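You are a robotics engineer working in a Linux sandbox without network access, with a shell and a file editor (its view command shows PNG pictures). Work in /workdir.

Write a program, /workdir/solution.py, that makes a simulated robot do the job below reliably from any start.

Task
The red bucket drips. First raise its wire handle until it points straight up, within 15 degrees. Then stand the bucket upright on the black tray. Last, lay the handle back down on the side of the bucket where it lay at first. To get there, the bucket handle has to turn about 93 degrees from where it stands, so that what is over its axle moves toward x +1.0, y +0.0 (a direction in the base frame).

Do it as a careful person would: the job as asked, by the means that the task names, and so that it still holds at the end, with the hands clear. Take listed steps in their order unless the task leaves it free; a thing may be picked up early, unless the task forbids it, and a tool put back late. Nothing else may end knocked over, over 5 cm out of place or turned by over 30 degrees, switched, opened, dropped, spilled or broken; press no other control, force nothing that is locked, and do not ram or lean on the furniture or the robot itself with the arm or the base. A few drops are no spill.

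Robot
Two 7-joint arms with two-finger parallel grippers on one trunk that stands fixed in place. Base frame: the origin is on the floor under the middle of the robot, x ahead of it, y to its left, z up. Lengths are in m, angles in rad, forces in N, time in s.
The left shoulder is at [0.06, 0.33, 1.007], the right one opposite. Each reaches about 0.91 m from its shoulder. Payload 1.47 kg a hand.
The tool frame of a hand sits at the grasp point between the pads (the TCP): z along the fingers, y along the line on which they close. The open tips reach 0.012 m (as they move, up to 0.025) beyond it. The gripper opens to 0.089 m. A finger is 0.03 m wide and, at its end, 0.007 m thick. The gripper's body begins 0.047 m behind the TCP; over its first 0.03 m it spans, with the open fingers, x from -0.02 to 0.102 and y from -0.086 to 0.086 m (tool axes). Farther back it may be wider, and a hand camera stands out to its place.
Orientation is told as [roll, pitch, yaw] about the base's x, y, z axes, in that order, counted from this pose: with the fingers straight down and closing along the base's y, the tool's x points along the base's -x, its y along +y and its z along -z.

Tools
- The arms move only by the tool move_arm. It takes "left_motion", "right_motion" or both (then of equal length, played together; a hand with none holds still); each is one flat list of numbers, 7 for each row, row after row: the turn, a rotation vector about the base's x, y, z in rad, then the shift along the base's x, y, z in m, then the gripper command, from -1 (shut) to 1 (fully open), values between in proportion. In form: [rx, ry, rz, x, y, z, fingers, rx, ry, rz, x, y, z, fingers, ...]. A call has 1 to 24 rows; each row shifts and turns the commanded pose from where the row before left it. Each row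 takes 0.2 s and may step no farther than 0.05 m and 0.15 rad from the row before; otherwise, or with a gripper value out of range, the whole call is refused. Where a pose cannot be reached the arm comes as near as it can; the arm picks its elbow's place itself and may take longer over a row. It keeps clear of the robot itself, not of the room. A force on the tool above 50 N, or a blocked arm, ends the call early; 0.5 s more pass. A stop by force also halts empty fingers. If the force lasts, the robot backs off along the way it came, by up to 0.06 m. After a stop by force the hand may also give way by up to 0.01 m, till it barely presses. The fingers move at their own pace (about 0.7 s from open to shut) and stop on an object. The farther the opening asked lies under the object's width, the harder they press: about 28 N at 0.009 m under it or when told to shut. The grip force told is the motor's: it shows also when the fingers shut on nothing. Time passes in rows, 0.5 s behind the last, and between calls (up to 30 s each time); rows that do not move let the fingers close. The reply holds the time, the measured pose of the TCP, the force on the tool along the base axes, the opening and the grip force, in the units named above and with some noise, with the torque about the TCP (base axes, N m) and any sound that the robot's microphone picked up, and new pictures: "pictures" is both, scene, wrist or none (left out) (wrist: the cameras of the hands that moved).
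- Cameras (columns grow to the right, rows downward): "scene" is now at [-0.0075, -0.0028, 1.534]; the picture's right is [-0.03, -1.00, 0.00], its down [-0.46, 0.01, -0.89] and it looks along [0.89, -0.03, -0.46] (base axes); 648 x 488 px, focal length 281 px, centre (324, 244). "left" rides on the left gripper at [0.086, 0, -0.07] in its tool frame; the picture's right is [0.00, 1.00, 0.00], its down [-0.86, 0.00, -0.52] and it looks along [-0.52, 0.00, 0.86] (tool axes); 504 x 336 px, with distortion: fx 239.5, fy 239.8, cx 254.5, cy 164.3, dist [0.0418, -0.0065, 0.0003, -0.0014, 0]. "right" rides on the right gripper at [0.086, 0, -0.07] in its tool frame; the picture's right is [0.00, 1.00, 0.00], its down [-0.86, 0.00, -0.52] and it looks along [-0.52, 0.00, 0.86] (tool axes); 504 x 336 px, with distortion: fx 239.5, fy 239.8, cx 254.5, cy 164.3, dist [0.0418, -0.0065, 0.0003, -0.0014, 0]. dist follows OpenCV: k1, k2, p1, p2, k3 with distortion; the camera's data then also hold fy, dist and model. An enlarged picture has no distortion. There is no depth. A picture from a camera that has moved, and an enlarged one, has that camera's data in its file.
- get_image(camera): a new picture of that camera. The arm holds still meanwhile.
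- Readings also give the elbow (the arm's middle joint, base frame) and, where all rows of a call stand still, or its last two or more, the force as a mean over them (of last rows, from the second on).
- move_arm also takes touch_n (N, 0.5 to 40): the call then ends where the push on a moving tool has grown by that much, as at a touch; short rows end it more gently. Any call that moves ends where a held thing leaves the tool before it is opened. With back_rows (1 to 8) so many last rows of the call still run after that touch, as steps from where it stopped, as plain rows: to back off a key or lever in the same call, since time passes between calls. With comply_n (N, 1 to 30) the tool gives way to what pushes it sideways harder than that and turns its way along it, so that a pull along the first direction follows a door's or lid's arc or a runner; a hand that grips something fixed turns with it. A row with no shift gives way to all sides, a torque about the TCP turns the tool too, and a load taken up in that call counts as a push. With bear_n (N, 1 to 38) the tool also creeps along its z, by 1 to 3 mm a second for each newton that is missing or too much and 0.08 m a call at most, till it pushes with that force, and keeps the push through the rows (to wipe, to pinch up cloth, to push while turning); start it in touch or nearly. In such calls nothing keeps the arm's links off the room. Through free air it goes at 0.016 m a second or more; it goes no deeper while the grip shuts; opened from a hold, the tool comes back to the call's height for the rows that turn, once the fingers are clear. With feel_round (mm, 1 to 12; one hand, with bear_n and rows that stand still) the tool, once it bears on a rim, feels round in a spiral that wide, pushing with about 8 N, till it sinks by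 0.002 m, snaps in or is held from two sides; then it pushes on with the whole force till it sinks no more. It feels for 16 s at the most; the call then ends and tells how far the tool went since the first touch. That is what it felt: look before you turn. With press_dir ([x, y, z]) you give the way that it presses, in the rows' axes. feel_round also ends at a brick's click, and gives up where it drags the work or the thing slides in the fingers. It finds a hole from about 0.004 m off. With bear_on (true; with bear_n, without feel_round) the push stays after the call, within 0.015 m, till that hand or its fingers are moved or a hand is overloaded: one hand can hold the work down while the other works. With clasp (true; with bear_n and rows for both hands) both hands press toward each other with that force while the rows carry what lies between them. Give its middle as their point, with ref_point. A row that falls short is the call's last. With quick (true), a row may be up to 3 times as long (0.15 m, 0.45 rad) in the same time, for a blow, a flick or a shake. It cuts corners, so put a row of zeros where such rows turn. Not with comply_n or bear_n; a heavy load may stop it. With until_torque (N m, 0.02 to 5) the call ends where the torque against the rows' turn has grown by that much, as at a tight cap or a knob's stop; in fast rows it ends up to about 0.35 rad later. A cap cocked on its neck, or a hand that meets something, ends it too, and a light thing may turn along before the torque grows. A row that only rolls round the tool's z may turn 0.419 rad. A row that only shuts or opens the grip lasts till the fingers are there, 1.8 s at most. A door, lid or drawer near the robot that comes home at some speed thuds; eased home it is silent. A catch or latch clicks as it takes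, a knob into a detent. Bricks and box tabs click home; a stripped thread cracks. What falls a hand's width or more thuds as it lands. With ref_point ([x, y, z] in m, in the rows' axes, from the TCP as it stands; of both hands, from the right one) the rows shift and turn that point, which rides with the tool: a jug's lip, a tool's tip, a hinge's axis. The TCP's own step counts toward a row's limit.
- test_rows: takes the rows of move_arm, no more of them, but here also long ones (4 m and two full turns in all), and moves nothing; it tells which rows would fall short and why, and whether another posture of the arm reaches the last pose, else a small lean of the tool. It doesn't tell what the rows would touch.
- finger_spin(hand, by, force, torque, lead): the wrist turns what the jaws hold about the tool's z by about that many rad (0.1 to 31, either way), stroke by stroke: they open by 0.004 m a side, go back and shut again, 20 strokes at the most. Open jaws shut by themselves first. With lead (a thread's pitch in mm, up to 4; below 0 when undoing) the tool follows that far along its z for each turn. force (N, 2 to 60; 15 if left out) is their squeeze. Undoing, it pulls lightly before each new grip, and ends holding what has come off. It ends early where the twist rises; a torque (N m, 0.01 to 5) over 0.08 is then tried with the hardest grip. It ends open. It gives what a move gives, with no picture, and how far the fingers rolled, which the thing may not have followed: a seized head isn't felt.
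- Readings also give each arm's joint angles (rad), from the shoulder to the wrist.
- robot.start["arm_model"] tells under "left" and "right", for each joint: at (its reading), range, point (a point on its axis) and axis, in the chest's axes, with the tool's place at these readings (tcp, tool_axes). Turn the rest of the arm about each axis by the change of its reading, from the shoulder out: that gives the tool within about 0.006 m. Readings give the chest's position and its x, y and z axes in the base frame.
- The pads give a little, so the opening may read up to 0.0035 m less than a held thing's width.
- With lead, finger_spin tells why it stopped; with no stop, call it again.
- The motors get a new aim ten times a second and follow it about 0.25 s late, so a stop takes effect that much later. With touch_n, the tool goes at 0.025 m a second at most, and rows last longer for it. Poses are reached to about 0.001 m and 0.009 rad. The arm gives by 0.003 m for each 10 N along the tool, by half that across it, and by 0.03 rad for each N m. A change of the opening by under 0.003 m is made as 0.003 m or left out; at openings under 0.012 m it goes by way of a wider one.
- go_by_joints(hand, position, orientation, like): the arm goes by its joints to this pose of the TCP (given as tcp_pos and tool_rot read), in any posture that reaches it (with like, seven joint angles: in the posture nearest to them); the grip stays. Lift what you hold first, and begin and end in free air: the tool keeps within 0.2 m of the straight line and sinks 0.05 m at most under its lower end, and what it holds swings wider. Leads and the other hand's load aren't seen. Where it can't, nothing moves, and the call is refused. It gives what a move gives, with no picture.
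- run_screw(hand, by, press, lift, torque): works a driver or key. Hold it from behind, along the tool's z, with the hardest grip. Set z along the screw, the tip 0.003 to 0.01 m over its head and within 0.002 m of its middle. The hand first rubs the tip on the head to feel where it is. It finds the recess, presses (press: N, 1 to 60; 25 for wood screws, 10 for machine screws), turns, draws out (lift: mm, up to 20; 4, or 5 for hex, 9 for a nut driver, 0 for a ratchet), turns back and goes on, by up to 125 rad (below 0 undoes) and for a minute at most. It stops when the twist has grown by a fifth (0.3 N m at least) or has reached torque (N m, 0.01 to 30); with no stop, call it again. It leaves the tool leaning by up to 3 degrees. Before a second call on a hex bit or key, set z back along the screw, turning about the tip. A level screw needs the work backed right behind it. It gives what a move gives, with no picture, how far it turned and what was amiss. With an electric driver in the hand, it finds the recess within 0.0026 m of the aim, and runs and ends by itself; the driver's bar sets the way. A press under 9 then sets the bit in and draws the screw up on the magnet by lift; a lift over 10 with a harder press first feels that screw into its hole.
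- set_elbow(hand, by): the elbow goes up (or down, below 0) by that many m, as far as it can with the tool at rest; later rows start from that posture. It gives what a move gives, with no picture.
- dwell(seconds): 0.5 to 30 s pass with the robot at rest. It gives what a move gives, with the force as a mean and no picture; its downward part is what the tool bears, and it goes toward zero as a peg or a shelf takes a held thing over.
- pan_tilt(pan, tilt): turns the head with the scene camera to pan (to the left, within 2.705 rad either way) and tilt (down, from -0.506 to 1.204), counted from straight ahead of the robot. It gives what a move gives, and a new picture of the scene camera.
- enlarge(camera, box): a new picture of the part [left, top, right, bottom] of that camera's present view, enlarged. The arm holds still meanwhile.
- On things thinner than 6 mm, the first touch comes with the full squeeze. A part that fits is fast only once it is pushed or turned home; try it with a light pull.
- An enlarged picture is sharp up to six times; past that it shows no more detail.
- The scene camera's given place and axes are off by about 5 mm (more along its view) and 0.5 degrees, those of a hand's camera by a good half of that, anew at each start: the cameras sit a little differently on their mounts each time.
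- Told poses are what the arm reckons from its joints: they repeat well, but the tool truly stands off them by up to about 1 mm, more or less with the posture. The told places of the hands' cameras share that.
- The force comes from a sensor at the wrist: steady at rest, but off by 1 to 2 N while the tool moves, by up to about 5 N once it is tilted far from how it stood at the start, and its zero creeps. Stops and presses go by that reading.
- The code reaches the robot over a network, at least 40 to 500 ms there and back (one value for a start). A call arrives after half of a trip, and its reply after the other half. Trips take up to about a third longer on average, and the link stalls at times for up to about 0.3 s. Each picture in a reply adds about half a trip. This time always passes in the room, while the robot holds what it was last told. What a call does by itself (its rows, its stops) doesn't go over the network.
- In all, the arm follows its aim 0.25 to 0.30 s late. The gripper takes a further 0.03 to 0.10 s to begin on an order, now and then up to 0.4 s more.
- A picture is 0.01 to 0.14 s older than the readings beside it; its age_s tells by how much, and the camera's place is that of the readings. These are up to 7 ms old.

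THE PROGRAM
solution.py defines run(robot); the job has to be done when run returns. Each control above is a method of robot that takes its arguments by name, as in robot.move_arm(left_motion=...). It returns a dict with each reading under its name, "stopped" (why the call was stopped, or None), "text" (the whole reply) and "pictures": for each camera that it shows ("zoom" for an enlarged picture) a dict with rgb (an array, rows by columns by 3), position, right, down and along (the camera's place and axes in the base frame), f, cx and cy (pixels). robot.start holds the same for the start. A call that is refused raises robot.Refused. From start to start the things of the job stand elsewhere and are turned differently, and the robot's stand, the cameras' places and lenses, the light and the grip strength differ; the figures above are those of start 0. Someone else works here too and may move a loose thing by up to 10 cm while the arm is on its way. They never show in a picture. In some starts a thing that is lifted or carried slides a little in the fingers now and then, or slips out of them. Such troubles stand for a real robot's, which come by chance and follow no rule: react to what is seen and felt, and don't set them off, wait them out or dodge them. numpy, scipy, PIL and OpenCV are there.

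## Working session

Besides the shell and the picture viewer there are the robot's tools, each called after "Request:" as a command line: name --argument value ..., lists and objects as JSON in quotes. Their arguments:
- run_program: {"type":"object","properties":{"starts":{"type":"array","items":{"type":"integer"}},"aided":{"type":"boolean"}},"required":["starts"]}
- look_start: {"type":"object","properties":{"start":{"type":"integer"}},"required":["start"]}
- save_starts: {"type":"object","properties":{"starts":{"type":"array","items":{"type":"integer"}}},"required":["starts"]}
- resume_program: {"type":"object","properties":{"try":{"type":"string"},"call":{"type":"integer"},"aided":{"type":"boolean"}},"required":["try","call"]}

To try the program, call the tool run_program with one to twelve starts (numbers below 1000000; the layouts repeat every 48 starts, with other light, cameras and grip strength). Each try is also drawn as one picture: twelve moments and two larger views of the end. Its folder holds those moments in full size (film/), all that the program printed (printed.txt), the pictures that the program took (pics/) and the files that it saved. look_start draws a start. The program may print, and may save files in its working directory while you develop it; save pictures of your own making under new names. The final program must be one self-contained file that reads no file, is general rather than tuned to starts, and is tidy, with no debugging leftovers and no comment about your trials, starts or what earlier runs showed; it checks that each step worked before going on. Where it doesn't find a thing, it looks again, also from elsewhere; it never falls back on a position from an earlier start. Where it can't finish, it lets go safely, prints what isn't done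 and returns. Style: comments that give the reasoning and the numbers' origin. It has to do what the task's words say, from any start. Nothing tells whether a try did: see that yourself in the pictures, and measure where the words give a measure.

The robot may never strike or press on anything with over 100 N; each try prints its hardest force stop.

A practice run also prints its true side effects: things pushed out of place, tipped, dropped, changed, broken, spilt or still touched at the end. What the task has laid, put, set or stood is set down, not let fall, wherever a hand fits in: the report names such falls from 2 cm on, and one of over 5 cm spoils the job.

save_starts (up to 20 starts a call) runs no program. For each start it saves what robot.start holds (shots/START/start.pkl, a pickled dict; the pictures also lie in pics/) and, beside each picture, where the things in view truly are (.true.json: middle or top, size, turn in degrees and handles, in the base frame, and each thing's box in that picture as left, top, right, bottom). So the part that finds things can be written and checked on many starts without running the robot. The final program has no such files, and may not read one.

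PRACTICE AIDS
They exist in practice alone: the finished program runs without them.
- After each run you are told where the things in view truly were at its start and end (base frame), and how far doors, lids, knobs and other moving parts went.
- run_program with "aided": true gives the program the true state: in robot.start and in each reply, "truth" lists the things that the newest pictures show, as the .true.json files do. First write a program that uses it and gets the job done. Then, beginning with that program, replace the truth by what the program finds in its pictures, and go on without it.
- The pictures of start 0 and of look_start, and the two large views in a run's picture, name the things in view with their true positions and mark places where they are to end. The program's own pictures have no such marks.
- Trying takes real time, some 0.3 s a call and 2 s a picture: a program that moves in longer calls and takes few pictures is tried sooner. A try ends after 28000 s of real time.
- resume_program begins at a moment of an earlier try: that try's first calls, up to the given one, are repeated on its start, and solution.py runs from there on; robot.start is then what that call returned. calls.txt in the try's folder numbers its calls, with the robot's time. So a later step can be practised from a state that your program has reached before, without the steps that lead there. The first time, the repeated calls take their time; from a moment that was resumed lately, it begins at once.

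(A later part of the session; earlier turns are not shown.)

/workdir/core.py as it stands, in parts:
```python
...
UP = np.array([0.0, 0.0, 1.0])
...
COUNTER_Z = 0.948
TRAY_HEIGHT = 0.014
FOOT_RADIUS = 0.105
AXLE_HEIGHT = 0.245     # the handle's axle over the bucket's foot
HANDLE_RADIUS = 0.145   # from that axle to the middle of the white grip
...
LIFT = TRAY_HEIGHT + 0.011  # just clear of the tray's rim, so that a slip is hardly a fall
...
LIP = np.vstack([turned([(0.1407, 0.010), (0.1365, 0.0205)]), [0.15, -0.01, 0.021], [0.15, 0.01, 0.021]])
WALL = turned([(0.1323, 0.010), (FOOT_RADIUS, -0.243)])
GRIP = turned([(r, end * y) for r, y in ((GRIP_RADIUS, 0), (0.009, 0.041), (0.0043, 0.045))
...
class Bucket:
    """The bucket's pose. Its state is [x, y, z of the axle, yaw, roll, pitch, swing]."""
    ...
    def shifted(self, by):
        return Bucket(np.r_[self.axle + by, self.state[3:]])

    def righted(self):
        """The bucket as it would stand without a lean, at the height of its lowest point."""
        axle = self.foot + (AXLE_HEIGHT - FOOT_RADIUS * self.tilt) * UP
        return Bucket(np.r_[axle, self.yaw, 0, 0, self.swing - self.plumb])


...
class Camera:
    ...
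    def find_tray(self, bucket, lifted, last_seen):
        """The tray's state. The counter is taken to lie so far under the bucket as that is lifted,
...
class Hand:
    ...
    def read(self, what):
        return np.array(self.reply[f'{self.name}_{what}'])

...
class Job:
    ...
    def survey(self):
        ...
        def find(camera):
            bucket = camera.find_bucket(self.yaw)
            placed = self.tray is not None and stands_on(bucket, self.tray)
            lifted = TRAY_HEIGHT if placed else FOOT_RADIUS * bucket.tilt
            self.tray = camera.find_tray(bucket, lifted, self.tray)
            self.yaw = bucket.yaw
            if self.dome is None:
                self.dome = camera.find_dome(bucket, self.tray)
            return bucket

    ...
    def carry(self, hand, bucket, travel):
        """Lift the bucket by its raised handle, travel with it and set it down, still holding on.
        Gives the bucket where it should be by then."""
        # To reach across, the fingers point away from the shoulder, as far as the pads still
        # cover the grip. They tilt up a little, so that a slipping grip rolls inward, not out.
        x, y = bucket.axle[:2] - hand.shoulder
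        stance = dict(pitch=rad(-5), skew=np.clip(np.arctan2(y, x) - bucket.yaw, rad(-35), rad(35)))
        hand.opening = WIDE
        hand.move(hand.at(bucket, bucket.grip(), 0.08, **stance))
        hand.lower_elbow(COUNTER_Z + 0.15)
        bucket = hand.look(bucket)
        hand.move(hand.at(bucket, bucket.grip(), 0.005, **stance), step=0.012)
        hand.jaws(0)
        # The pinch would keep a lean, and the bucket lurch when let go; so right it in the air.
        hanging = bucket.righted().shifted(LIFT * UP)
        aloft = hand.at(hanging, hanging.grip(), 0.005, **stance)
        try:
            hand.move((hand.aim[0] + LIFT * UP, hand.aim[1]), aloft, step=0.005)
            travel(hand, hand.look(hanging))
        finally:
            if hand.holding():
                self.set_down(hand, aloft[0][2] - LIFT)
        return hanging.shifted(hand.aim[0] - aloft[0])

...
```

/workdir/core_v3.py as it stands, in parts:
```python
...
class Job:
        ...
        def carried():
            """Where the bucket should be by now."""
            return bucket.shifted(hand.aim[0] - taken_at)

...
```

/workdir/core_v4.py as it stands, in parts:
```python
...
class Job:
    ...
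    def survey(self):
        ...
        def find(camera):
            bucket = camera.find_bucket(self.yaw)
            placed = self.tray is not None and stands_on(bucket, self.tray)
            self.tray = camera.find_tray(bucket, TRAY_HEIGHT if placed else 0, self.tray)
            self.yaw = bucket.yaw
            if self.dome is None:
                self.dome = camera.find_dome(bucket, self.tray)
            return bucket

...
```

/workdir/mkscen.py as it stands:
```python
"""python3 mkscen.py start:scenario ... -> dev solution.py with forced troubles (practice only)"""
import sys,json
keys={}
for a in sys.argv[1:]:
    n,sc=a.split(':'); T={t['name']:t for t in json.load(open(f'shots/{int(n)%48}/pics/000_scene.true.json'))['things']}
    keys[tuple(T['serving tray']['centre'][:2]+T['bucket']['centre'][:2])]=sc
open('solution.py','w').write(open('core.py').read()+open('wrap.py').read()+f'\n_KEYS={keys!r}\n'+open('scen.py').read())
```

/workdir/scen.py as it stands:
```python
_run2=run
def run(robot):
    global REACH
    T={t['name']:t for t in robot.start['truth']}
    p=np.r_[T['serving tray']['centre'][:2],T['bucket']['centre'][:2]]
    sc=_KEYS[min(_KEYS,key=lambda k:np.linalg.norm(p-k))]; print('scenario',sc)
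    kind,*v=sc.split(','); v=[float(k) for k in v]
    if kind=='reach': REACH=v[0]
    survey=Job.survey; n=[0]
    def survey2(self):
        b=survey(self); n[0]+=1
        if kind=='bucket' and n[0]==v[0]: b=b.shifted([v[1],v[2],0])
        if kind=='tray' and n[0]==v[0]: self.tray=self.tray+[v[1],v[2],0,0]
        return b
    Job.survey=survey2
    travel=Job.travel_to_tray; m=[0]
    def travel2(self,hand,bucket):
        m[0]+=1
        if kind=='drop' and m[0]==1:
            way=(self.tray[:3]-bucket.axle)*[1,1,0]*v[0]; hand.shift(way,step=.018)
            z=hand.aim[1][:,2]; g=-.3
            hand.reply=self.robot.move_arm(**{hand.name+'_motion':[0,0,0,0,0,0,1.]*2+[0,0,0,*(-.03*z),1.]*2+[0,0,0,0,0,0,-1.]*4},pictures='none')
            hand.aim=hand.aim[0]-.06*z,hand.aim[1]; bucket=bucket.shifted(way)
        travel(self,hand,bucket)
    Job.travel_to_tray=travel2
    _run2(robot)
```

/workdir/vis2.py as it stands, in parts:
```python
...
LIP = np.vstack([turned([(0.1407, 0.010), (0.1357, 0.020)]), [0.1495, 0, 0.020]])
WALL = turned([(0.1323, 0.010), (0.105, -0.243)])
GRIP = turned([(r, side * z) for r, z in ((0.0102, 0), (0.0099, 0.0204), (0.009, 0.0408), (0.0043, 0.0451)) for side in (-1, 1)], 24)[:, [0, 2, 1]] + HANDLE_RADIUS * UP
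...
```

Request:
run_program --starts '[2024,2025,2026,2030]' --aided true

```text
start 2024: the program ran to its end; ended at 171 s after 115 calls; force stops 0; side effects: none; picture: runs/025_start2024/film.png
truly, at the start (base frame, m): bucket handle middle [0.497, -0.15, 1.186], turned to 93.0 degrees (shut 93.0, open -93.0); bucket middle [0.63, -0.15, 1.08], turned -90.0 degrees; serving tray middle [0.615, 0.171, 0.955], turned 99.0 degrees; igniter button middle [0.495, -0.312, 0.887], slid to -0.0 (shut 0.0, open 0.004); flowered tea towel loop middle [0.501, 0.52, 0.868], turned -90.0 degrees; bicycle tea towel middle [0.644, -0.49, 0.961], its own corners [[0.487, -0.312, 0.869], [0.487, -0.669, 0.867], [0.853, -0.665, 0.977], [0.855, -0.309, 0.977]], 85% lying open; butter dish middle [0.675, -0.465, 0.989], turned -65.0 degrees
truly, at the end (base frame, m): bucket handle middle [0.481, 0.172, 1.2], turned to 93.0 degrees (shut 93.0, open -93.0); bucket middle [0.613, 0.172, 1.094], turned -90.0 degrees; serving tray middle [0.615, 0.171, 0.955], turned 99.0 degrees; fourth wall cupboard door middle [0.725, 0.295, 1.592], turned to 0.0 degrees (shut 0.0, open 100.0)
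truly, parts that move: bucket handle turns from 93 (shut) to -93 (open) degrees: 93 at the start, 1.4 to 93 on the way, 93 at the end; igniter button slides from 0 (shut) to 4 (open) mm: -0 at the start, -0 to -0 on the way, -0 at the end; fourth wall cupboard door turns from 0 (shut) to 100 (open) degrees: 0 at the start, 0 to 0 on the way, 0 at the end; fifth wall cupboard door turns from 0 (shut) to 100 (open) degrees: 0 at the start, 0 to 0 on the way, 0 at the end; right counter drawer slides from 0 (shut) to 328 (open) mm: 0 at the start, 0 to 0 on the way, 0 at the end; salt box lid turns from 0 (shut) to 85 (open) degrees: -0 at the start, -0 to -0 on the way, -0 at the end; counter bin lid turns from 0 (shut) to 80 (open) degrees: -0 at the start, -0 to -0 on the way, -0 at the end
scenario drop,0.15
The handle is at 93 degrees; the bucket leans by 0 and is off the tray.
The handle is at 3 degrees; the bucket leans by 1 and is off the tray.
Setback: the grip is not in the shut left hand.
The handle is at 1 degrees; the bucket leans by 0 and is off the tray.
The bucket stands on the tray.
The handle is at 93 degrees; the bucket leans by 0 and is on the tray.
Done.

start 2025: the program ran to its end; ended at 200 s after 127 calls; force stops 0; side effects: none; picture: runs/025_start2025/film.png
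truly, at the start (base frame, m): bucket handle middle [0.497, -0.15, 1.186], turned to 93.0 degrees (shut 93.0, open -93.0); bucket middle [0.63, -0.15, 1.08], turned -90.0 degrees; serving tray middle [0.642, 0.147, 0.955], turned -89.0 degrees; igniter button middle [0.495, -0.312, 0.887], slid to -0.0 (shut 0.0, open 0.004); flowered tea towel loop middle [0.501, 0.52, 0.868], turned -90.0 degrees; bicycle tea towel middle [0.644, -0.49, 0.961], its own corners [[0.487, -0.312, 0.869], [0.487, -0.669, 0.867], [0.853, -0.665, 0.977], [0.855, -0.309, 0.977]], 85% lying open; butter dish middle [0.675, -0.465, 0.989], turned -65.0 degrees
truly, at the end (base frame, m): bucket handle middle [0.489, 0.128, 1.204], turned to 93.0 degrees (shut 93.0, open -93.0); bucket middle [0.613, 0.149, 1.091], turned -81.0 degrees; serving tray middle [0.642, 0.147, 0.955], turned -89.0 degrees; fourth wall cupboard door middle [0.725, 0.295, 1.592], turned to 0.0 degrees (shut 0.0, open 100.0)
truly, parts that move: bucket handle turns from 93 (shut) to -93 (open) degrees: 93 at the start, 0 to 93 on the way, 93 at the end; igniter button slides from 0 (shut) to 4 (open) mm: -0 at the start, -0 to -0 on the way, -0 at the end; fourth wall cupboard door turns from 0 (shut) to 100 (open) degrees: 0 at the start, 0 to 0 on the way, 0 at the end; fifth wall cupboard door turns from 0 (shut) to 100 (open) degrees: 0 at the start, 0 to 0 on the way, 0 at the end; right counter drawer slides from 0 (shut) to 328 (open) mm: 0 at the start, 0 to 0 on the way, 0 at the end; salt box lid turns from 0 (shut) to 85 (open) degrees: -0 at the start, -0 to -0 on the way, -0 at the end; counter bin lid turns from 0 (shut) to 80 (open) degrees: -0 at the start, -0 to -0 on the way, -0 at the end
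scenario drop,0.55
The handle is at 93 degrees; the bucket leans by 1 and is off the tray.
The handle is at 2 degrees; the bucket leans by 0 and is off the tray.
Setback: the grip is not in the shut left hand.
The handle is at -2 degrees; the bucket leans by 1 and is off the tray.
The bucket stands on the tray.
The handle is at 93 degrees; the bucket leans by 3 and is on the tray.
Done.

start 2026: the program ran to its end; ended at 142 s after 77 calls; force stops 0; side effects: none; picture: runs/025_start2026/film.png
truly, at the start (base frame, m): bucket handle middle [0.397, -0.15, 1.186], turned to 93.0 degrees (shut 93.0, open -93.0); bucket middle [0.53, -0.15, 1.08], turned -90.0 degrees; serving tray middle [0.522, 0.161, 0.955], turned 83.0 degrees; igniter button middle [0.395, -0.312, 0.887], slid to -0.0 (shut 0.0, open 0.004); butter dish middle [0.575, -0.465, 0.989], turned -65.0 degrees; bicycle tea towel middle [0.544, -0.49, 0.961], its own corners [[0.387, -0.312, 0.869], [0.387, -0.669, 0.867], [0.753, -0.665, 0.977], [0.755, -0.309, 0.977]], 85% lying open; counter bin lid middle [0.707, 0.295, 1.238], turned to -0.0 degrees (shut 0.0, open 80.0); flowered tea towel loop middle [0.401, 0.52, 0.868], turned -90.0 degrees; cooker lid middle [0.625, -0.496, 0.974], turned to -0.0 degrees (shut 0.0, open 91.0)
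truly, at the end (base frame, m): bucket handle middle [0.391, 0.134, 1.205], turned to 93.0 degrees (shut 93.0, open -93.0); bucket middle [0.517, 0.128, 1.092], turned -90.0 degrees; serving tray middle [0.522, 0.161, 0.955], turned 83.0 degrees; fourth wall cupboard door middle [0.625, 0.295, 1.592], turned to 0.0 degrees (shut 0.0, open 100.0); counter bin lid middle [0.707, 0.295, 1.238], turned to -0.0 degrees (shut 0.0, open 80.0); third wall cupboard door middle [0.626, 0.684, 1.591], turned to 0.0 degrees (shut 0.0, open 100.0); butter dish middle [0.575, -0.465, 0.989], turned -65.0 degrees
truly, parts that move: bucket handle turns from 93 (shut) to -93 (open) degrees: 93 at the start, 1.4 to 93 on the way, 93 at the end; igniter button slides from 0 (shut) to 4 (open) mm: -0 at the start, -0 to -0 on the way, -0 at the end; counter bin lid turns from 0 (shut) to 80 (open) degrees: -0 at the start, -0 to -0 on the way, -0 at the end; cooker lid turns from 0 (shut) to 91 (open) degrees: -0 at the start, -0 to -0 on the way, -0 at the end; fourth wall cupboard door turns from 0 (shut) to 100 (open) degrees: 0 at the start, 0 to 0 on the way, 0 at the end; third wall cupboard door turns from 0 (shut) to 100 (open) degrees: 0 at the start, 0 to 0 on the way, 0 at the end; fifth wall cupboard door turns from 0 (shut) to 100 (open) degrees: 0 at the start, 0 to 0 on the way, 0 at the end; right counter drawer slides from 0 (shut) to 328 (open) mm: 0 at the start, 0 to 0 on the way, 0 at the end
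scenario drop,0.9
The handle is at 93 degrees; the bucket leans by 1 and is off the tray.
The handle is at 2 degrees; the bucket leans by 1 and is off the tray.
Setback: the grip is not in the shut left hand.
The handle is at -1 degrees; the bucket leans by 4 and is on the tray.
The handle is at 93 degrees; the bucket leans by 5 and is on the tray.
Done.

start 2030: the program ran to its end; ended at 132 s after 108 calls; force stops 0; side effects: none; picture: runs/025_start2030/film.png
truly, at the start (base frame, m): bucket handle middle [0.497, -0.1, 1.186], turned to 93.0 degrees (shut 93.0, open -93.0); bucket middle [0.63, -0.1, 1.08], turned -90.0 degrees; serving tray middle [0.592, 0.221, 0.955], turned -82.0 degrees; igniter button middle [0.495, -0.262, 0.887], slid to -0.0 (shut 0.0, open 0.004); bicycle tea towel middle [0.644, -0.44, 0.961], its own corners [[0.487, -0.262, 0.869], [0.487, -0.619, 0.867], [0.853, -0.615, 0.977], [0.855, -0.259, 0.977]], 85% lying open; butter dish middle [0.675, -0.415, 0.989], turned -65.0 degrees
truly, at the end (base frame, m): bucket handle middle [0.462, 0.223, 1.2], turned to 93.0 degrees (shut 93.0, open -93.0); bucket middle [0.594, 0.222, 1.094], turned -90.0 degrees; serving tray middle [0.592, 0.221, 0.955], turned -82.0 degrees; fourth wall cupboard door middle [0.725, 0.345, 1.592], turned to 0.0 degrees (shut 0.0, open 100.0); counter bin lid middle [0.807, 0.345, 1.238], turned to -0.0 degrees (shut 0.0, open 80.0)
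truly, parts that move: bucket handle turns from 93 (shut) to -93 (open) degrees: 93 at the start, 1.5 to 93 on the way, 93 at the end; igniter button slides from 0 (shut) to 4 (open) mm: -0 at the start, -0 to -0 on the way, -0 at the end; fourth wall cupboard door turns from 0 (shut) to 100 (open) degrees: 0 at the start, 0 to 0 on the way, 0 at the end; counter bin lid turns from 0 (shut) to 80 (open) degrees: -0 at the start, -0 to -0 on the way, -0 at the end; fifth wall cupboard door turns from 0 (shut) to 100 (open) degrees: 0 at the start, 0 to 0 on the way, 0 at the end; right counter drawer slides from 0 (shut) to 328 (open) mm: 0 at the start, 0 to 0 on the way, 0 at the end; salt box lid turns from 0 (shut) to 85 (open) degrees: -0 at the start, -0 to -0 on the way, -0 at the end
scenario bucket,1,0.05,0.06
The handle is at 93 degrees; the bucket leans by 0 and is off the tray.
Setback: the bucket or its handle is not where it should be.
The handle is at 93 degrees; the bucket leans by 0 and is off the tray.
The handle is at 3 degrees; the bucket leans by 1 and is off the tray.
The bucket stands on the tray.
The handle is at 93 degrees; the bucket leans by 0 and is on the tray.
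Done.
```

```bash
cd /workdir && sed -e 's/ q \[[^]]*\]//' runs/025_start2025/trace.txt | grep -v 'set_down' | grep -v withdraw | cut -c1-250 | tail -42
```

```text
   fit#34 survey/find_bucket/find_body body_shape [ 647.1 -147.3 1198.1    0.    -0.4    0.2    0. ] m [0.9, 0.93] err [15.1  2.7  5.1  0.  -0.4  0.2 -1.2] griperr [18.7  3.9  5.2] true swing 1.2
   fit#34 survey/find_bucket bucket_shape [ 647.3 -147.5 1197.9    2.8   -0.4    0.2    1.9] m [0.99, 0.89, 0.92] err [15.3  2.5  4.9  2.8 -0.4  0.2  0.7] griperr [14.1  3.3  4.9] true swing 1.2
   fit#36 survey/find_tray tray_shape [655.1 148.4 952.    1.8] m [0.98]
#37 68.9 carry_and_lay/carry move l tcp [ 575.5 -103.2 1337.7] F [0.3 1.6 1.9] op 50.1 el [0.28, 0.4, 1.19] 
#38 70.4 carry_and_lay/carry set_ l tcp [ 575.3 -103.8 1336.9] F [0.6 1.4 1.4] op 50.1 el [0.34, 0.37, 1.09] 
   fit#39 carry_and_lay/carry/look bucket_shape [ 633.4 -149.9 1194.7    2.8    0.1    0.4    2.9] m [0.97, 0.92, 0.0] err [1.4 0.1 1.7 2.8 0.1 0.4 1.7] griperr [-1.9 -0.5  1.5] true swing 1.2
#40 73.0 carry_and_lay/carry move l tcp [ 623.8 -146.9 1339.1] F [0.7 1.3 1.7] op 50.1 el [0.34, 0.32, 1.1] 
#41 75.3 carry_and_lay/carry move l tcp [ 622.8 -148.1 1338.7] F [ 0.2  1.4 -0.2] op 19.9 el [0.34, 0.32, 1.1] 
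#42 77.6 carry_and_lay/carry move l tcp [ 621.8 -146.5 1364.3] F [ 0.5  1.4 -2.7] op 19.9 el [0.34, 0.31, 1.11] 
   fit#43 carry_and_lay/carry/look bucket_shape [ 632.  -148.8 1220.4    1.5    0.4    0.2    1.7] m [0.86, 0.97, 0.0] err [1.  0.2 1.4 1.5 0.4 0.2 0.6] griperr [ 0.1 -1.   1.4] true swing 1.1
#44 81.1 carry_and_lay/carry move l tcp [ 634.3   17.  1363.8] F [ 0.4  0.9 -2.5] op 19.9 el [0.33, 0.43, 1.08] 
#45 86.1 carry_and_lay/carry move l tcp [ 583.8   48.3 1359.4] F [0.4 1.2 1.5] op 0.0 el [0.31, 0.48, 1.07] 
#46 88.8 carry_and_lay/carry/travel_to_tray move l tcp [ 553.6  182.5 1359.7] F [0.7 1.3 1.5] op 0.0 el [0.26, 0.55, 1.02] 
   fit#55 survey/find_bucket/find_body body_shape [ 652.1   17.6 1211.2    0.    -0.3   -0.2    0. ] m [0.9, 0.88] err [12.1  3.6  4.2  0.  -0.3 -0.2 -0.4] griperr [12.5  4.2  4.2] true swing 0.4
   fit#55 survey/find_bucket bucket_shape [ 651.7   17.7 1210.6    1.4   -0.3   -0.6   -2.4] m [1.0, 0.87, 0.88] err [11.7  3.7  3.6  1.4 -0.3 -0.6 -2.8] griperr [17.2  4.6  3.5] true swing 0.4
   fit#57 survey/find_tray tray_shape [642.2 141.9 964.2   2. ] m [0.97]
#58 106.5 carry_and_lay/carry move l tcp [ 586.7   55.3 1349.4] F [0.3 1.5 1.6] op 50.1 el [0.26, 0.51, 1.13] 
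#59 107.8 carry_and_lay/carry set_ l tcp [ 586.7   56.1 1349.6] F [0.6 1.4 1.5] op 50.1 el [0.28, 0.5, 1.11] 
   fit#60 carry_and_lay/carry/look bucket_shape [ 637.4   14.2 1208.2    1.4    0.3   -0.4   -1. ] m [0.95, 0.91, 0.0] err [-2.6  0.2  1.2  1.4  0.3 -0.4 -1.4] griperr [-0.2 -0.4  1.2] true swing 0.4
#61 110.5 carry_and_lay/carry move l tcp [ 634.5   15.2 1354.2] F [0.5 1.6 1.4] op 50.1 el [0.31, 0.45, 1.12] 
#62 112.8 carry_and_lay/carry move l tcp [ 634.9   15.4 1354.4] F [0.5 1.3 1.5] op 20.4 el [0.31, 0.45, 1.12] 
#63 115.1 carry_and_lay/carry move l tcp [ 637.4   17.8 1378.8] F [ 0.6  1.2 -2.9] op 20.4 el [0.31, 0.44, 1.12] 
   fit#64 carry_and_lay/carry/look bucket_shape [ 639.6   15.7 1235.6    0.7    0.     0.1   -0.7] m [0.85, 0.93, 0.0] err [-1.4 -0.3  1.6  0.7  0.   0.1 -0.7] griperr [ 0.5 -0.4  1.6] true swing 0.0
#65 119.1 carry_and_lay/carry/travel_to_tray move l tcp [ 606.4  143.2 1378.2] F [ 0.3  1.2 -2.8] op 20.4 el [0.26, 0.53, 1.09] 
   fit#68 carry_and_lay/carry/travel_to_tray/find_at_tray/find_body body_shape [ 620.8  144.8 1236.2    0.    -0.7    0.2    0. ] m [0.74, 0.93] err [10.8  3.8  2.2  0.  -0.7 -0.3 -0.5] griperr [11.3  5.5  2.2] true swing 0.5 foot [-34.3  -5.4] tilt 
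   fit#70 carry_and_lay/carry/travel_to_tray/find_at_tray/find_tray tray_shape [640.4 149.2 966.2   1.8] m [0.74]
#71 124.9 carry_and_lay/carry/travel_to_tray move l tcp [ 623.3  147.2 1377.6] F [ 0.6  1.9 -2.7] op 20.4 el [0.27, 0.53, 1.09] 
   fit#105 carry_and_lay/find_at_tray/find_body body_shape [ 639.   149.8 1209.9   -0.    -0.8    0.4    0. ] m [0.66, 0.95] err [12.   3.8  2.9 -0.  -0.8  0.4 -0.2] griperr [13.5  5.8  2.9] true swing 0.2 foot [-15.   -0.7] tilt 0
   fit#107 carry_and_lay/find_at_tray/find_tray tray_shape [655.6 149.  950.8   2. ] m [1.0]
   fit#108 carry_and_lay/look bucket_shape [ 627.5  146.2 1208.     1.     0.1    0.5    0.4] m [0.81, 0.97, 0.0] err [0.5 0.2 1.  1.  0.1 0.5 0.2] griperr [ 1.4 -0.2  1. ] true swing 0.2 foot [-15.   -0.7] tilt 0
#109 171.0 carry_and_lay move l tcp [ 623.   147.7 1352.1] F [0.2 1.3 0.8] op 30.5 el [0.26, 0.54, 1.07] 
#110 173.5 carry_and_lay/lay_handle move l tcp [ 625.6  144.8 1353.5] F [ 0.   0.9 -2.5] op 30.8 el [0.25, 0.45, 1.21] 
#111 174.6 carry_and_lay/lay_handle move l tcp [ 625.6  144.8 1353.7] F [-0.1  1.1 -1.4] op 30.8 el [0.25, 0.45, 1.21] 
   fit#112 carry_and_lay/lay_handle/look bucket_shape [ 620.6  143.  1205.2    6.6    0.2    0.8   -0.1] m [0.87, 0.49, 0.0] err [-0.4 -4.   2.2 -2.4 -0.4 -2.8 -2.5] griperr [-1.1 -2.1  2.2] true swing 2.4 foot [-36.2   2.8] tilt 4
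#113 177.9 carry_and_lay/lay_handle move l tcp [ 574.5  136.3 1350.9] F [-0.3  1.4  1.2] op 30.5 el [0.23, 0.44, 1.22] 
#114 180.8 carry_and_lay/lay_handle move l tcp [ 487.7  126.9 1273.9] F [-0.4  1.3  1. ] op 30.5 el [0.22, 0.48, 1.21] 
   fit#115 carry_and_lay/lay_handle/look bucket_shape [ 618.3  147.4 1202.2    8.3    0.5    2.3   65.5] m [0.99, 0.8, 0.91] err [-1.7 -1.6 -0.8 -0.7  0.5 -1.3 -2.1] griperr [-1.1 -0.2  0.9] true swing 67.6 foot [-37.2   2.7] tilt 4
#116 184.9 carry_and_lay/lay_handle move l tcp [ 454.1  121.8 1224.8] F [0.1 1.9 1.2] op 30.5 el [0.19, 0.51, 1.2] 
#117 187.0 carry_and_lay/lay_handle move l tcp [ 453.6  121.8 1201.7] F [0.3 1.5 2.2] op 50.4 el [0.2, 0.51, 1.2] 
   fit#125 survey/find_bucket/find_body body_shape [ 624.6  150.5 1206.4    0.     0.4    1.1    0. ] m [0.82, 0.96] err [  4.6   1.5   3.4  -9.    0.4  -2.5 -93. ] griperr [150.6  23.2 147.1] true swing 93.0 foot [-37.2   2.7] tilt 4
   fit#125 survey/find_bucket bucket_shape [ 630.2  152.5 1206.4    9.4   -0.5    3.1   92.9] m [0.99, 0.77, 0.93] err [10.2  3.5  3.4  0.4 -0.5 -0.4 -0.1] griperr [10.3  2.5  2.8] true swing 93.0 foot [-37.2   2.7] tilt 4
   fit#127 survey/find_tray tray_shape [657.8 149.3 947.9   1.7] m [0.88]
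```

```bash
cd /workdir && python3 - <<'E'
import re,glob,numpy as np
z=[]
for f in sorted(glob.glob('runs/0[12][0-9]_*/trace.txt')):
    if int(f[5:8])<16: continue
    for l in open(f):
        if ('carry/look' in l or 'take_grip/look' in l or 'carry_and_lay/look' in l) and ' err [' in l:
            e=[float(k) for k in re.findall(r'-?\d+\.?\d*',l.split(' err [')[1].split(']')[0])]
            m=float(l.split(' m [')[1].split(',')[0])
            if m>.45: z.append(e[2])
z=np.array(z); print(len(z),z.mean(),z.std(),z.min(),z.max())
s=open('core.py').read()
def rep(a,b):
    global s
    assert s.count(a)==1,a
    s=s.replace(a,b)
rep("FOOT_RADIUS = 0.105\n","")
rep("(FOOT_RADIUS, -0.243)","(0.105, -0.243)")
rep("""    def righted(self):
        \"\"\"The bucket as it would stand without a lean, at the height of its lowest point.\"\"\"
        axle = self.foot + (AXLE_HEIGHT - FOOT_RADIUS * self.tilt) * UP
        return Bucket(np.r_[axle, self.yaw, 0, 0, self.swing - self.plumb])
""","""    def hanging(self):
        \"\"\"The bucket without a lean, at the height at which it is carried.\"\"\"
        z = COUNTER_Z + LIFT + AXLE_HEIGHT
        return Bucket(np.r_[self.foot[:2], z, self.yaw, 0, 0, self.swing - self.plumb])
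""")
rep("""        # The pinch would keep a lean, and the bucket lurch when let go; so right it in the air.
        hanging = bucket.righted().shifted(LIFT * UP)
""","""        # After a slip it may stand or lean on the tray's rim. The pinch would keep that lean, and
        # the bucket would lurch when let go; so right it in the air.
        hanging = bucket.hanging()
""")
rep("""            lifted = TRAY_HEIGHT if placed else FOOT_RADIUS * bucket.tilt
            self.tray = camera.find_tray(bucket, lifted, self.tray)
""","""            self.tray = camera.find_tray(bucket, TRAY_HEIGHT if placed else 0, self.tray)
""")
open('core.py','w').write(s)
E
python3 fake.py | grep -c "\['" ; python3 mkscen.py 2025:drop,0.55 2028:reach,0.72 2031:drop,0.4 2032:drop,0.7
```

```text
115 0.8939130434782608 0.9110230232877228 -3.5 2.7
0
```

Request:
run_program --starts '[2025,2028,2031,2032]' --aided true

```text
start 2025: the program ran to its end; ended at 187 s after 115 calls; force stops 0; side effects: none; picture: runs/026_start2025/film.png
truly, at the start (base frame, m): bucket handle middle [0.497, -0.15, 1.186], turned to 93.0 degrees (shut 93.0, open -93.0); bucket middle [0.63, -0.15, 1.08], turned -90.0 degrees; serving tray middle [0.642, 0.147, 0.955], turned -89.0 degrees; igniter button middle [0.495, -0.312, 0.887], slid to -0.0 (shut 0.0, open 0.004); flowered tea towel loop middle [0.501, 0.52, 0.868], turned -90.0 degrees; bicycle tea towel middle [0.644, -0.49, 0.961], its own corners [[0.487, -0.312, 0.869], [0.487, -0.669, 0.867], [0.853, -0.665, 0.977], [0.855, -0.309, 0.977]], 85% lying open; butter dish middle [0.675, -0.465, 0.989], turned -65.0 degrees
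truly, at the end (base frame, m): bucket handle middle [0.509, 0.144, 1.2], turned to 93.0 degrees (shut 93.0, open -93.0); bucket middle [0.642, 0.144, 1.094], turned -90.0 degrees; serving tray middle [0.642, 0.147, 0.955], turned -89.0 degrees; fourth wall cupboard door middle [0.725, 0.295, 1.592], turned to 0.0 degrees (shut 0.0, open 100.0)
truly, parts that move: bucket handle turns from 93 (shut) to -93 (open) degrees: 93 at the start, -0.1 to 93 on the way, 93 at the end; igniter button slides from 0 (shut) to 4 (open) mm: -0 at the start, -0 to -0 on the way, -0 at the end; fourth wall cupboard door turns from 0 (shut) to 100 (open) degrees: 0 at the start, 0 to 0 on the way, 0 at the end; fifth wall cupboard door turns from 0 (shut) to 100 (open) degrees: 0 at the start, 0 to 0 on the way, 0 at the end; right counter drawer slides from 0 (shut) to 328 (open) mm: 0 at the start, 0 to 0 on the way, 0 at the end; salt box lid turns from 0 (shut) to 85 (open) degrees: -0 at the start, -0 to -0 on the way, -0 at the end; counter bin lid turns from 0 (shut) to 80 (open) degrees: -0 at the start, -0 to -0 on the way, -0 at the end; left counter drawer slides from 0 (shut) to 328 (open) mm: 0 at the start, 0 to 0 on the way, 0 at the end
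scenario drop,0.55
The handle is at 93 degrees; the bucket leans by 1 and is off the tray.
The handle is at 2 degrees; the bucket leans by 0 and is off the tray.
Setback: the grip is not in the shut left hand.
The handle is at -2 degrees; the bucket leans by 1 and is off the tray.
The bucket stands on the tray.
The handle is at 93 degrees; the bucket leans by 1 and is on the tray.
Done.

start 2028: the program ran to its end; ended at 205 s after 152 calls; force stops 0; side effects: none; picture: runs/026_start2028/film.png
truly, at the start (base frame, m): bucket handle middle [0.547, -0.1, 1.186], turned to 93.0 degrees (shut 93.0, open -93.0); bucket middle [0.68, -0.1, 1.08], turned -90.0 degrees; serving tray middle [0.636, 0.191, 0.955], turned -88.0 degrees
truly, at the end (base frame, m): bucket handle middle [0.502, 0.188, 1.2], turned to 93.0 degrees (shut 93.0, open -93.0); bucket middle [0.635, 0.187, 1.094], turned -90.0 degrees; serving tray middle [0.636, 0.192, 0.955], turned -88.0 degrees; fourth wall cupboard door middle [0.775, 0.345, 1.592], turned to 0.0 degrees (shut 0.0, open 100.0)
truly, parts that move: bucket handle turns from 93 (shut) to -93 (open) degrees: 93 at the start, 1.2 to 93 on the way, 93 at the end; fourth wall cupboard door turns from 0 (shut) to 100 (open) degrees: 0 at the start, 0 to 0 on the way, 0 at the end; fifth wall cupboard door turns from 0 (shut) to 100 (open) degrees: 0 at the start, 0 to 0 on the way, 0 at the end; right counter drawer slides from 0 (shut) to 328 (open) mm: 0 at the start, 0 to 0 on the way, 0 at the end; igniter button slides from 0 (shut) to 4 (open) mm: -0 at the start, -0 to -0 on the way, -0 at the end; salt box lid turns from 0 (shut) to 85 (open) degrees: -0 at the start, -0 to -0 on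 the way, -0 at the end; counter bin lid turns from 0 (shut) to 80 (open) degrees: -0 at the start, -0 to -0 on the way, -0 at the end
scenario reach,0.72
The handle is at 93 degrees; the bucket leans by 1 and is off the tray.
The handle is at 2 degrees; the bucket leans by 1 and is off the tray.
The handle is at 0 degrees; the bucket leans by 4 and is off the tray.
The handle is at 0 degrees; the bucket leans by 5 and is off the tray.
The bucket stands on the tray.
The handle is at 93 degrees; the bucket leans by 1 and is on the tray.
Done.

start 2031: the program ran to its end; ended at 147 s after 115 calls; force stops 0; side effects: none; picture: runs/026_start2031/film.png
truly, at the start (base frame, m): bucket handle middle [0.497, -0.2, 1.186], turned to 93.0 degrees (shut 93.0, open -93.0); bucket middle [0.63, -0.2, 1.08], turned -90.0 degrees; serving tray middle [0.596, 0.126, 0.955], turned -87.0 degrees; igniter button middle [0.495, -0.362, 0.887], slid to -0.0 (shut 0.0, open 0.004); flowered tea towel loop middle [0.501, 0.47, 0.868], turned -90.0 degrees
truly, at the end (base frame, m): bucket handle middle [0.46, 0.128, 1.2], turned to 93.0 degrees (shut 93.0, open -93.0); bucket middle [0.593, 0.127, 1.094], turned -90.0 degrees; serving tray middle [0.596, 0.126, 0.955], turned -86.0 degrees; fourth wall cupboard door middle [0.725, 0.245, 1.592], turned to 0.0 degrees (shut 0.0, open 100.0)
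truly, parts that move: bucket handle turns from 93 (shut) to -93 (open) degrees: 93 at the start, 1.8 to 93 on the way, 93 at the end; igniter button slides from 0 (shut) to 4 (open) mm: -0 at the start, -0 to -0 on the way, -0 at the end; fourth wall cupboard door turns from 0 (shut) to 100 (open) degrees: 0 at the start, 0 to 0 on the way, 0 at the end; fifth wall cupboard door turns from 0 (shut) to 100 (open) degrees: 0 at the start, 0 to 0 on the way, 0 at the end; right counter drawer slides from 0 (shut) to 328 (open) mm: 0 at the start, 0 to 0 on the way, 0 at the end; salt box lid turns from 0 (shut) to 85 (open) degrees: -0 at the start, -0 to -0 on the way, -0 at the end; counter bin lid turns from 0 (shut) to 80 (open) degrees: -0 at the start, -0 to -0 on the way, -0 at the end
scenario drop,0.4
The handle is at 93 degrees; the bucket leans by 0 and is off the tray.
The handle is at 2 degrees; the bucket leans by 1 and is off the tray.
Setback: the grip is not in the shut left hand.
The handle is at 2 degrees; the bucket leans by 5 and is off the tray.
The bucket stands on the tray.
The handle is at 93 degrees; the bucket leans by 0 and is on the tray.
Done.

start 2032: the program ran to its end; ended at 188 s after 121 calls; force stops 0; side effects: none; picture: runs/026_start2032/film.png
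truly, at the start (base frame, m): bucket handle middle [0.497, -0.1, 1.186], turned to 93.0 degrees (shut 93.0, open -93.0); bucket middle [0.63, -0.1, 1.08], turned -90.0 degrees; serving tray middle [0.607, 0.26, 0.955], turned 78.0 degrees; bicycle tea towel middle [0.644, -0.44, 0.961], its own corners [[0.487, -0.262, 0.869], [0.487, -0.619, 0.867], [0.853, -0.615, 0.977], [0.855, -0.259, 0.977]], 85% lying open; butter dish middle [0.675, -0.415, 0.989], turned -65.0 degrees
truly, at the end (base frame, m): bucket handle middle [0.447, 0.267, 1.204], turned to 93.0 degrees (shut 93.0, open -93.0); bucket middle [0.572, 0.264, 1.091], turned -92.0 degrees; serving tray middle [0.607, 0.26, 0.955], turned 78.0 degrees; fourth wall cupboard door middle [0.725, 0.345, 1.592], turned to 0.0 degrees (shut 0.0, open 100.0); counter bin lid middle [0.807, 0.345, 1.238], turned to -0.0 degrees (shut 0.0, open 80.0)
truly, parts that move: bucket handle turns from 93 (shut) to -93 (open) degrees: 93 at the start, 1.2 to 93 on the way, 93 at the end; fourth wall cupboard door turns from 0 (shut) to 100 (open) degrees: 0 at the start, 0 to 0 on the way, 0 at the end; counter bin lid turns from 0 (shut) to 80 (open) degrees: -0 at the start, -0 to -0 on the way, -0 at the end; fifth wall cupboard door turns from 0 (shut) to 100 (open) degrees: 0 at the start, 0 to 0 on the way, 0 at the end; right counter drawer slides from 0 (shut) to 328 (open) mm: 0 at the start, 0 to 0 on the way, 0 at the end; igniter button slides from 0 (shut) to 4 (open) mm: -0 at the start, -0 to -0 on the way, -0 at the end; salt box lid turns from 0 (shut) to 85 (open) degrees: -0 at the start, -0 to -0 on the way, -0 at the end
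scenario drop,0.7
The handle is at 93 degrees; the bucket leans by 0 and is off the tray.
The handle is at 1 degrees; the bucket leans by 0 and is off the tray.
Setback: the grip is not in the shut left hand.
The handle is at -1 degrees; the bucket leans by 0 and is off the tray.
Setback: the grip is not in the shut left hand.
The handle is at 6 degrees; the bucket leans by 3 and is on the tray.
The handle is at 93 degrees; the bucket leans by 3 and is on the tray.
Done.
```

```bash
cd /workdir && sed -e 's/ q \[[^]]*\]//' runs/026_start2032/trace.txt | cut -c1-250 | sed -n '/carry_and_lay/,$p' | grep -v 'park' | head -75
```

```text
#37 67.1 carry_and_lay/carry move l tcp [ 575.5  -51.  1331.5] F [ 0.3 -0.2 -1.8] op 50.0 el [0.28, 0.45, 1.17] 
#38 68.5 carry_and_lay/carry set_ l tcp [ 574.3  -51.5 1331.2] F [ 0.5 -0.4 -1.9] op 50.0 el [0.32, 0.43, 1.1] 
   fit#39 carry_and_lay/carry/look bucket_shape [ 631.8  -99.8 1193.9    1.3    0.2    0.7    1.8] m [0.99, 0.94, 0.0] err [0.8 0.2 0.9 1.3 0.2 0.7 0.3] griperr [ 1.8 -0.4  0.9] true swing 1.5
#40 71.0 carry_and_lay/carry move l tcp [ 624.6 -100.5 1339. ] F [ 0.3 -0.1 -2. ] op 50.0 el [0.34, 0.37, 1.11] 
#41 73.2 carry_and_lay/carry move l tcp [ 624.9 -100.7 1339.3] F [ 0.1 -0.2 -1.6] op 20.0 el [0.34, 0.37, 1.11] 
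#42 76.2 carry_and_lay/carry move l tcp [ 621.8  -98.7 1363.2] F [ 0.4 -0.5 -5.8] op 20.0 el [0.33, 0.36, 1.12] 
   fit#43 carry_and_lay/carry/look bucket_shape [ 628.3  -98.3 1220.1    1.3    0.2    0.1    1.3] m [0.92, 0.93, 0.0] err [-0.7 -0.3  1.1  1.3  0.2  0.1 -0.1] griperr [-0.2 -0.9  1.1] true swing 1.4
#44 80.6 carry_and_lay/carry move l tcp [ 612.5  157.  1363.3] F [ 0.6 -0.7 -6. ] op 20.4 el [0.27, 0.54, 1.06] 
#45 84.6 carry_and_lay/carry move l tcp [ 563.1  189.6 1359.1] F [ 0.4 -0.3 -1.9] op 0.0 el [0.24, 0.57, 1.04] 
#46 87.2 carry_and_lay/carry/travel_to_tray move l tcp [ 526.5  299.8 1359.6] F [ 0.1 -0.3 -1.7] op 0.0 el [0.18, 0.6, 0.99] 
#47 88.9 withdraw move l tcp [ 526.7  299.8 1359.6] F [ 0.2 -0.4 -1.7] op 88.8 el [0.18, 0.6, 1.0] 
#48 90.3 withdraw/back_out move l tcp [ 496.9  319.  1356.1] F [ 0.4 -0.3 -1.7] op 88.8 el [0.14, 0.62, 0.99] 
#49 92.3 withdraw/back_out move l tcp [ 397.   316.6 1356.8] F [ 0.2 -0.2 -1.6] op 88.8 el [0.06, 0.63, 0.99] 
#50 93.3 withdraw/back_out move l tcp [ 397.4  316.6 1380.6] F [ 0.2 -0.3 -1.9] op 88.8 el [0.07, 0.63, 1.01] 
   fit#55 survey/find_bucket/find_body body_shape [ 625.5  164.1 1204.4    0.    -0.2   -0.1    0. ] m [0.7, 0.96] err [ 7.5  8.1 -2.6  0.  -0.2 -0.1 -1.5] griperr [11.   8.5 -2.5] true swing 1.5 foot [-32.4  99.4] tilt 0
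   fit#55 survey/find_bucket bucket_shape [ 625.9  164.7 1204.3    0.4   -0.4   -0.1   -1.4] m [1.0, 0.65, 0.94] err [ 7.9  8.7 -2.7  0.4 -0.4 -0.1 -2.9] griperr [15.1  9.6 -2.7] true swing 1.5 foot [-32.4  99.4] tilt 0
   fit#57 survey/find_tray tray_shape [603.3 256.8 959.2 -11.8] m [0.88]
#58 103.9 carry_and_lay/carry move l tcp [ 551.4  184.5 1342.9] F [-0.3 -0.6 -1.6] op 49.6 el [0.18, 0.58, 1.12] 
#59 105.1 carry_and_lay/carry set_ l tcp [ 551.   185.2 1342.9] F [-0.2 -0.9 -1.7] op 49.6 el [0.2, 0.58, 1.09] 
   fit#60 carry_and_lay/carry/look bucket_shape [ 614.8  156.8 1207.5   -0.3    0.1    0.     0. ] m [0.99, 0.66, 0.0] err [-3.2  0.8  0.5 -0.3  0.1  0.  -1.5] griperr [0.5 0.5 0.5] true swing 1.5 foot [-32.4  99.4] tilt 0
#61 107.5 carry_and_lay/carry move l tcp [ 608.1  154.8 1351.9] F [-0.6 -0.6 -1.2] op 49.6 el [0.24, 0.54, 1.11] 
#62 109.8 carry_and_lay/carry move l tcp [ 608.8  154.2 1351.9] F [-0.3 -0.5 -2.1] op 20.4 el [0.24, 0.54, 1.11] 
#63 112.3 carry_and_lay/carry move l tcp [ 608.4  155.  1363.4] F [-0.3 -0.6 -5.4] op 20.4 el [0.24, 0.54, 1.12] 
   fit#64 carry_and_lay/carry/look bucket_shape [ 616.3  157.5 1220.7   -0.3    0.5   -0.1   -0.1] m [0.92, 0.87, 0.0] err [-0.7  1.5  0.7 -0.3  0.5 -0.1 -1.5] griperr [3.  0.2 0.8] true swing 1.4 foot [-31.4  99.6] tilt 0
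#65 115.9 carry_and_lay/carry/travel_to_tray move l tcp [ 562.7  255.1 1363.2] F [-0.4 -0.6 -5.6] op 20.4 el [0.18, 0.59, 1.07] 
   fit#68 carry_and_lay/carry/travel_to_tray/find_at_tray/find_body body_shape [ 580.4  263.3 1216.3   -0.    -0.8   -0.1    0. ] m [0.56, 0.93] err [ 8.4  8.3 -2.7 -0.  -0.8 -0.1 -1.9] griperr [12.9 10.2 -2.6] true swing 1.9 foot [33.2 12.2] tilt 0
   fit#70 carry_and_lay/carry/travel_to_tray/find_at_tray/find_tray tray_shape [615.9 267.  946.3 -12. ] m [1.0]
#71 121.7 carry_and_lay/carry/travel_to_tray move l tcp [ 596.   259.3 1362.8] F [-0.3 -0.7 -5.6] op 20.4 el [0.2, 0.59, 1.07] 
   fit#74 carry_and_lay/carry/travel_to_tray/find_at_tray/find_body body_shape [ 611.   266.6 1216.7   -0.    -0.5   -0.3    0. ] m [0.56, 0.95] err [ 6.   6.6 -2.3 -0.  -0.5 -0.3 -1.8] griperr [ 9.7  7.9 -2.3] true swing 1.8 foot [2.  0.4] tilt 0
   fit#76 carry_and_lay/carry/travel_to_tray/find_at_tray/find_tray tray_shape [615.7 266.9 946.5 -11.9] m [1.0]
#77 126.7 carry_and_lay/carry/travel_to_tray move l tcp [ 597.   259.8 1362.4] F [-0.7 -0.8 -5.7] op 20.4 el [0.2, 0.59, 1.07] 
#78 128.0 carry_and_lay/carry/set_down dwel l tcp [ 597.3  259.8 1362.8] F [-0.7 -0.7 -5.7] op 20.4 el [0.2, 0.59, 1.07] 
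#79 129.3 carry_and_lay/carry/set_down move l tcp [ 597.1  259.2 1357.7] F [-0.4 -1.  -5.6] op 20.4 el [0.2, 0.59, 1.07] 
#80 130.7 carry_and_lay/carry/set_down dwel l tcp [ 597.2  259.5 1357.9] F [-0.3 -1.  -5.5] op 20.4 el [0.2, 0.59, 1.07] 
#81 131.7 carry_and_lay/carry/set_down move l tcp [ 597.3  259.3 1356.8] F [-0.3 -0.9 -5.6] op 20.4 el [0.2, 0.59, 1.07] 
#82 133.1 carry_and_lay/carry/set_down dwel l tcp [ 597.2  259.4 1356.8] F [-0.3 -1.  -5.5] op 20.4 el [0.2, 0.59, 1.07] 
#83 134.2 carry_and_lay/carry/set_down move l tcp [ 597.3  259.7 1354.9] F [-0.4 -0.9 -5.6] op 20.4 el [0.2, 0.59, 1.06] 
#84 135.7 carry_and_lay/carry/set_down dwel l tcp [ 597.3  259.7 1355.1] F [-0.5 -0.9 -5.5] op 20.4 el [0.2, 0.59, 1.06] 
#85 136.7 carry_and_lay/carry/set_down move l tcp [ 597.6  259.9 1353. ] F [-0.7 -0.6 -5.7] op 20.4 el [0.2, 0.59, 1.06] 
#86 138.1 carry_and_lay/carry/set_down dwel l tcp [ 597.5  259.8 1353.2] F [-0.6 -0.7 -5.6] op 20.4 el [0.2, 0.59, 1.06] 
#87 139.2 carry_and_lay/carry/set_down move l tcp [ 597.6  259.7 1352.1] F [-0.5 -0.9 -5.8] op 20.4 el [0.2, 0.59, 1.06] 
#88 140.6 carry_and_lay/carry/set_down dwel l tcp [ 597.5  259.6 1352.2] F [-0.5 -1.  -5.8] op 20.4 el [0.2, 0.59, 1.06] 
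#89 141.6 carry_and_lay/carry/set_down move l tcp [ 597.   259.6 1350.9] F [-0.3 -1.  -5.4] op 14.4 el [0.2, 0.59, 1.06] 
#90 143.3 withdraw move l tcp [ 597.3  259.4 1351. ] F [-0.5 -0.8 -1.4] op 88.8 el [0.2, 0.59, 1.06] 
#91 144.8 withdraw/back_out move l tcp [ 563.8  270.  1347.6] F [-0.3 -0.7 -1.6] op 88.8 el [0.17, 0.6, 1.05] 
#92 146.7 withdraw/back_out move l tcp [ 464.   269.  1347.4] F [-0.4 -0.5 -1.5] op 88.8 el [0.12, 0.62, 1.04] 
#93 148.8 withdraw/back_out move l tcp [ 463.8  269.9 1380.2] F [-0.5 -0.9 -1.8] op 88.8 el [0.12, 0.61, 1.07] 
   fit#98 survey/find_bucket/find_body body_shape [ 585.1  270.1 1200.1    0.     0.5    2.     0. ] m [0.84, 0.84] err [ 5.1  7.1 -2.9  2.  -0.  -1.6 -8.4] griperr [22.2  6.4 -2.5] true swing 8.4 foot [42.4  3.7] tilt 4
   fit#98 survey/find_bucket bucket_shape [ 586.7  270.6 1200.3    0.1    0.3    2.6    5.6] m [0.76, 0.77, 0.84] err [ 6.7  7.6 -2.7  2.1 -0.2 -1.  -2.8] griperr [11.1  7.3 -2.4] true swing 8.4 foot [42.4  3.7] tilt 4
   fit#100 survey/find_tray tray_shape [620.1 268.2 941.7 -11.8] m [0.93]
#101 159.8 reach_and_lay move l tcp [ 516.2  265.8 1377. ] F [-0.9 -0.5 -0.7] op 50.0 el [0.1, 0.53, 1.22] 
   fit#102 reach_and_lay/look bucket_shape [ 578.7  263.  1202.5   -0.9    0.7    2.6    6.3] m [0.88, 0.85, 0.0] err [-1.3 -0.  -0.5  1.1  0.2 -1.  -2.1] griperr [ 1.5 -0.9 -0.3] true swing 8.4 foot [42.4  3.7] tilt 4
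#103 162.0 reach_and_lay/lay_handle move l tcp [ 565.2  257.7 1347.2] F [-1.1 -0.5 -0.8] op 50.0 el [0.12, 0.53, 1.22] 
#104 163.2 reach_and_lay/lay_handle move l tcp [ 565.2  257.9 1347.1] F [-1.  -0.4 -0.8] op 30.0 el [0.12, 0.53, 1.22] 
   fit#105 reach_and_lay/lay_handle/look bucket_shape [ 575.7  266.6 1201.8   -0.4    1.4    2.8    4.7] m [0.91, 0.62, 0.0] err [-4.3  3.6 -1.2  1.6  0.9 -0.8 -3.7] griperr [ 2.8  0.7 -0.8] true swing 8.4 foot [42.4  3.7] tilt 4
#106 165.9 reach_and_lay/lay_handle move l tcp [ 527.1  260.1 1346.2] F [-0.8 -0.3 -1.6] op 30.0 el [0.1, 0.54, 1.22] 
#107 168.7 reach_and_lay/lay_handle move l tcp [ 442.1  261.7 1273.6] F [-1.1 -0.6 -1.2] op 30.0 el [0.06, 0.58, 1.16] 
   fit#108 reach_and_lay/lay_handle/look bucket_shape [ 579.9  264.4 1200.3   -1.7    1.1    2.7   66.1] m [0.99, 0.74, 0.5] err [-0.1  1.4 -2.7  0.3  0.6 -0.9 -2.1] griperr [ 1.3 -0.1  0.2] true swing 68.2 foot [42.4  3.7] tilt 4
#109 172.7 reach_and_lay/lay_handle move l tcp [ 412.5  264.5 1222.9] F [-0.6 -0.7 -2. ] op 30.0 el [0.02, 0.62, 1.06] 
#110 174.7 reach_and_lay/lay_handle move l tcp [ 411.1  265.7 1200.6] F [-0.9 -1.  -0.7] op 50.0 el [0.01, 0.62, 1.04] 
#111 175.7 withdraw move l tcp [ 411.1  265.5 1200.8] F [-0.8 -1.  -0.9] op 50.0 el [0.01, 0.62, 1.04] 
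#112 177.2 withdraw/back_out move l tcp [ 377.  266. 1202.] F [-0.8 -0.9 -1.4] op 50.0 el [-0.01, 0.62, 1.02] 
#113 178.6 withdraw/back_out move l tcp [ 376.3  265.6 1282.7] F [-1.1 -0.6 -1.3] op 50.0 el [0.01, 0.62, 1.08] 
#114 180.3 withdraw/back_out move l tcp [ 388.3  265.7 1379.9] F [-0.9 -0.7 -1.3] op 50.0 el [0.03, 0.59, 1.14] 
   fit#119 survey/find_bucket/find_body body_shape [ 585.   269.  1200.     0.     0.8    2.1    0. ] m [0.82, 0.82] err [  6.    7.   -3.    2.   -0.2  -1.5 -93. ] griperr [156.2  -0.1 140.4] true swing 93.0 foot [43.6  2.8] tilt 4
   fit#119 survey/find_bucket bucket_shape [ 588.7  270.4 1200.5   -1.7    0.3    3.4   92.9] m [0.99, 0.79, 0.85] err [ 9.7  8.4 -2.5  0.3 -0.7 -0.1 -0.1] griperr [ 9.7  7.6 -2.6] true swing 93.0 foot [43.6  2.8] tilt 4
   fit#121 survey/find_tray tray_shape [619.3 268.1 942.1 -11.8] m [0.93]
```

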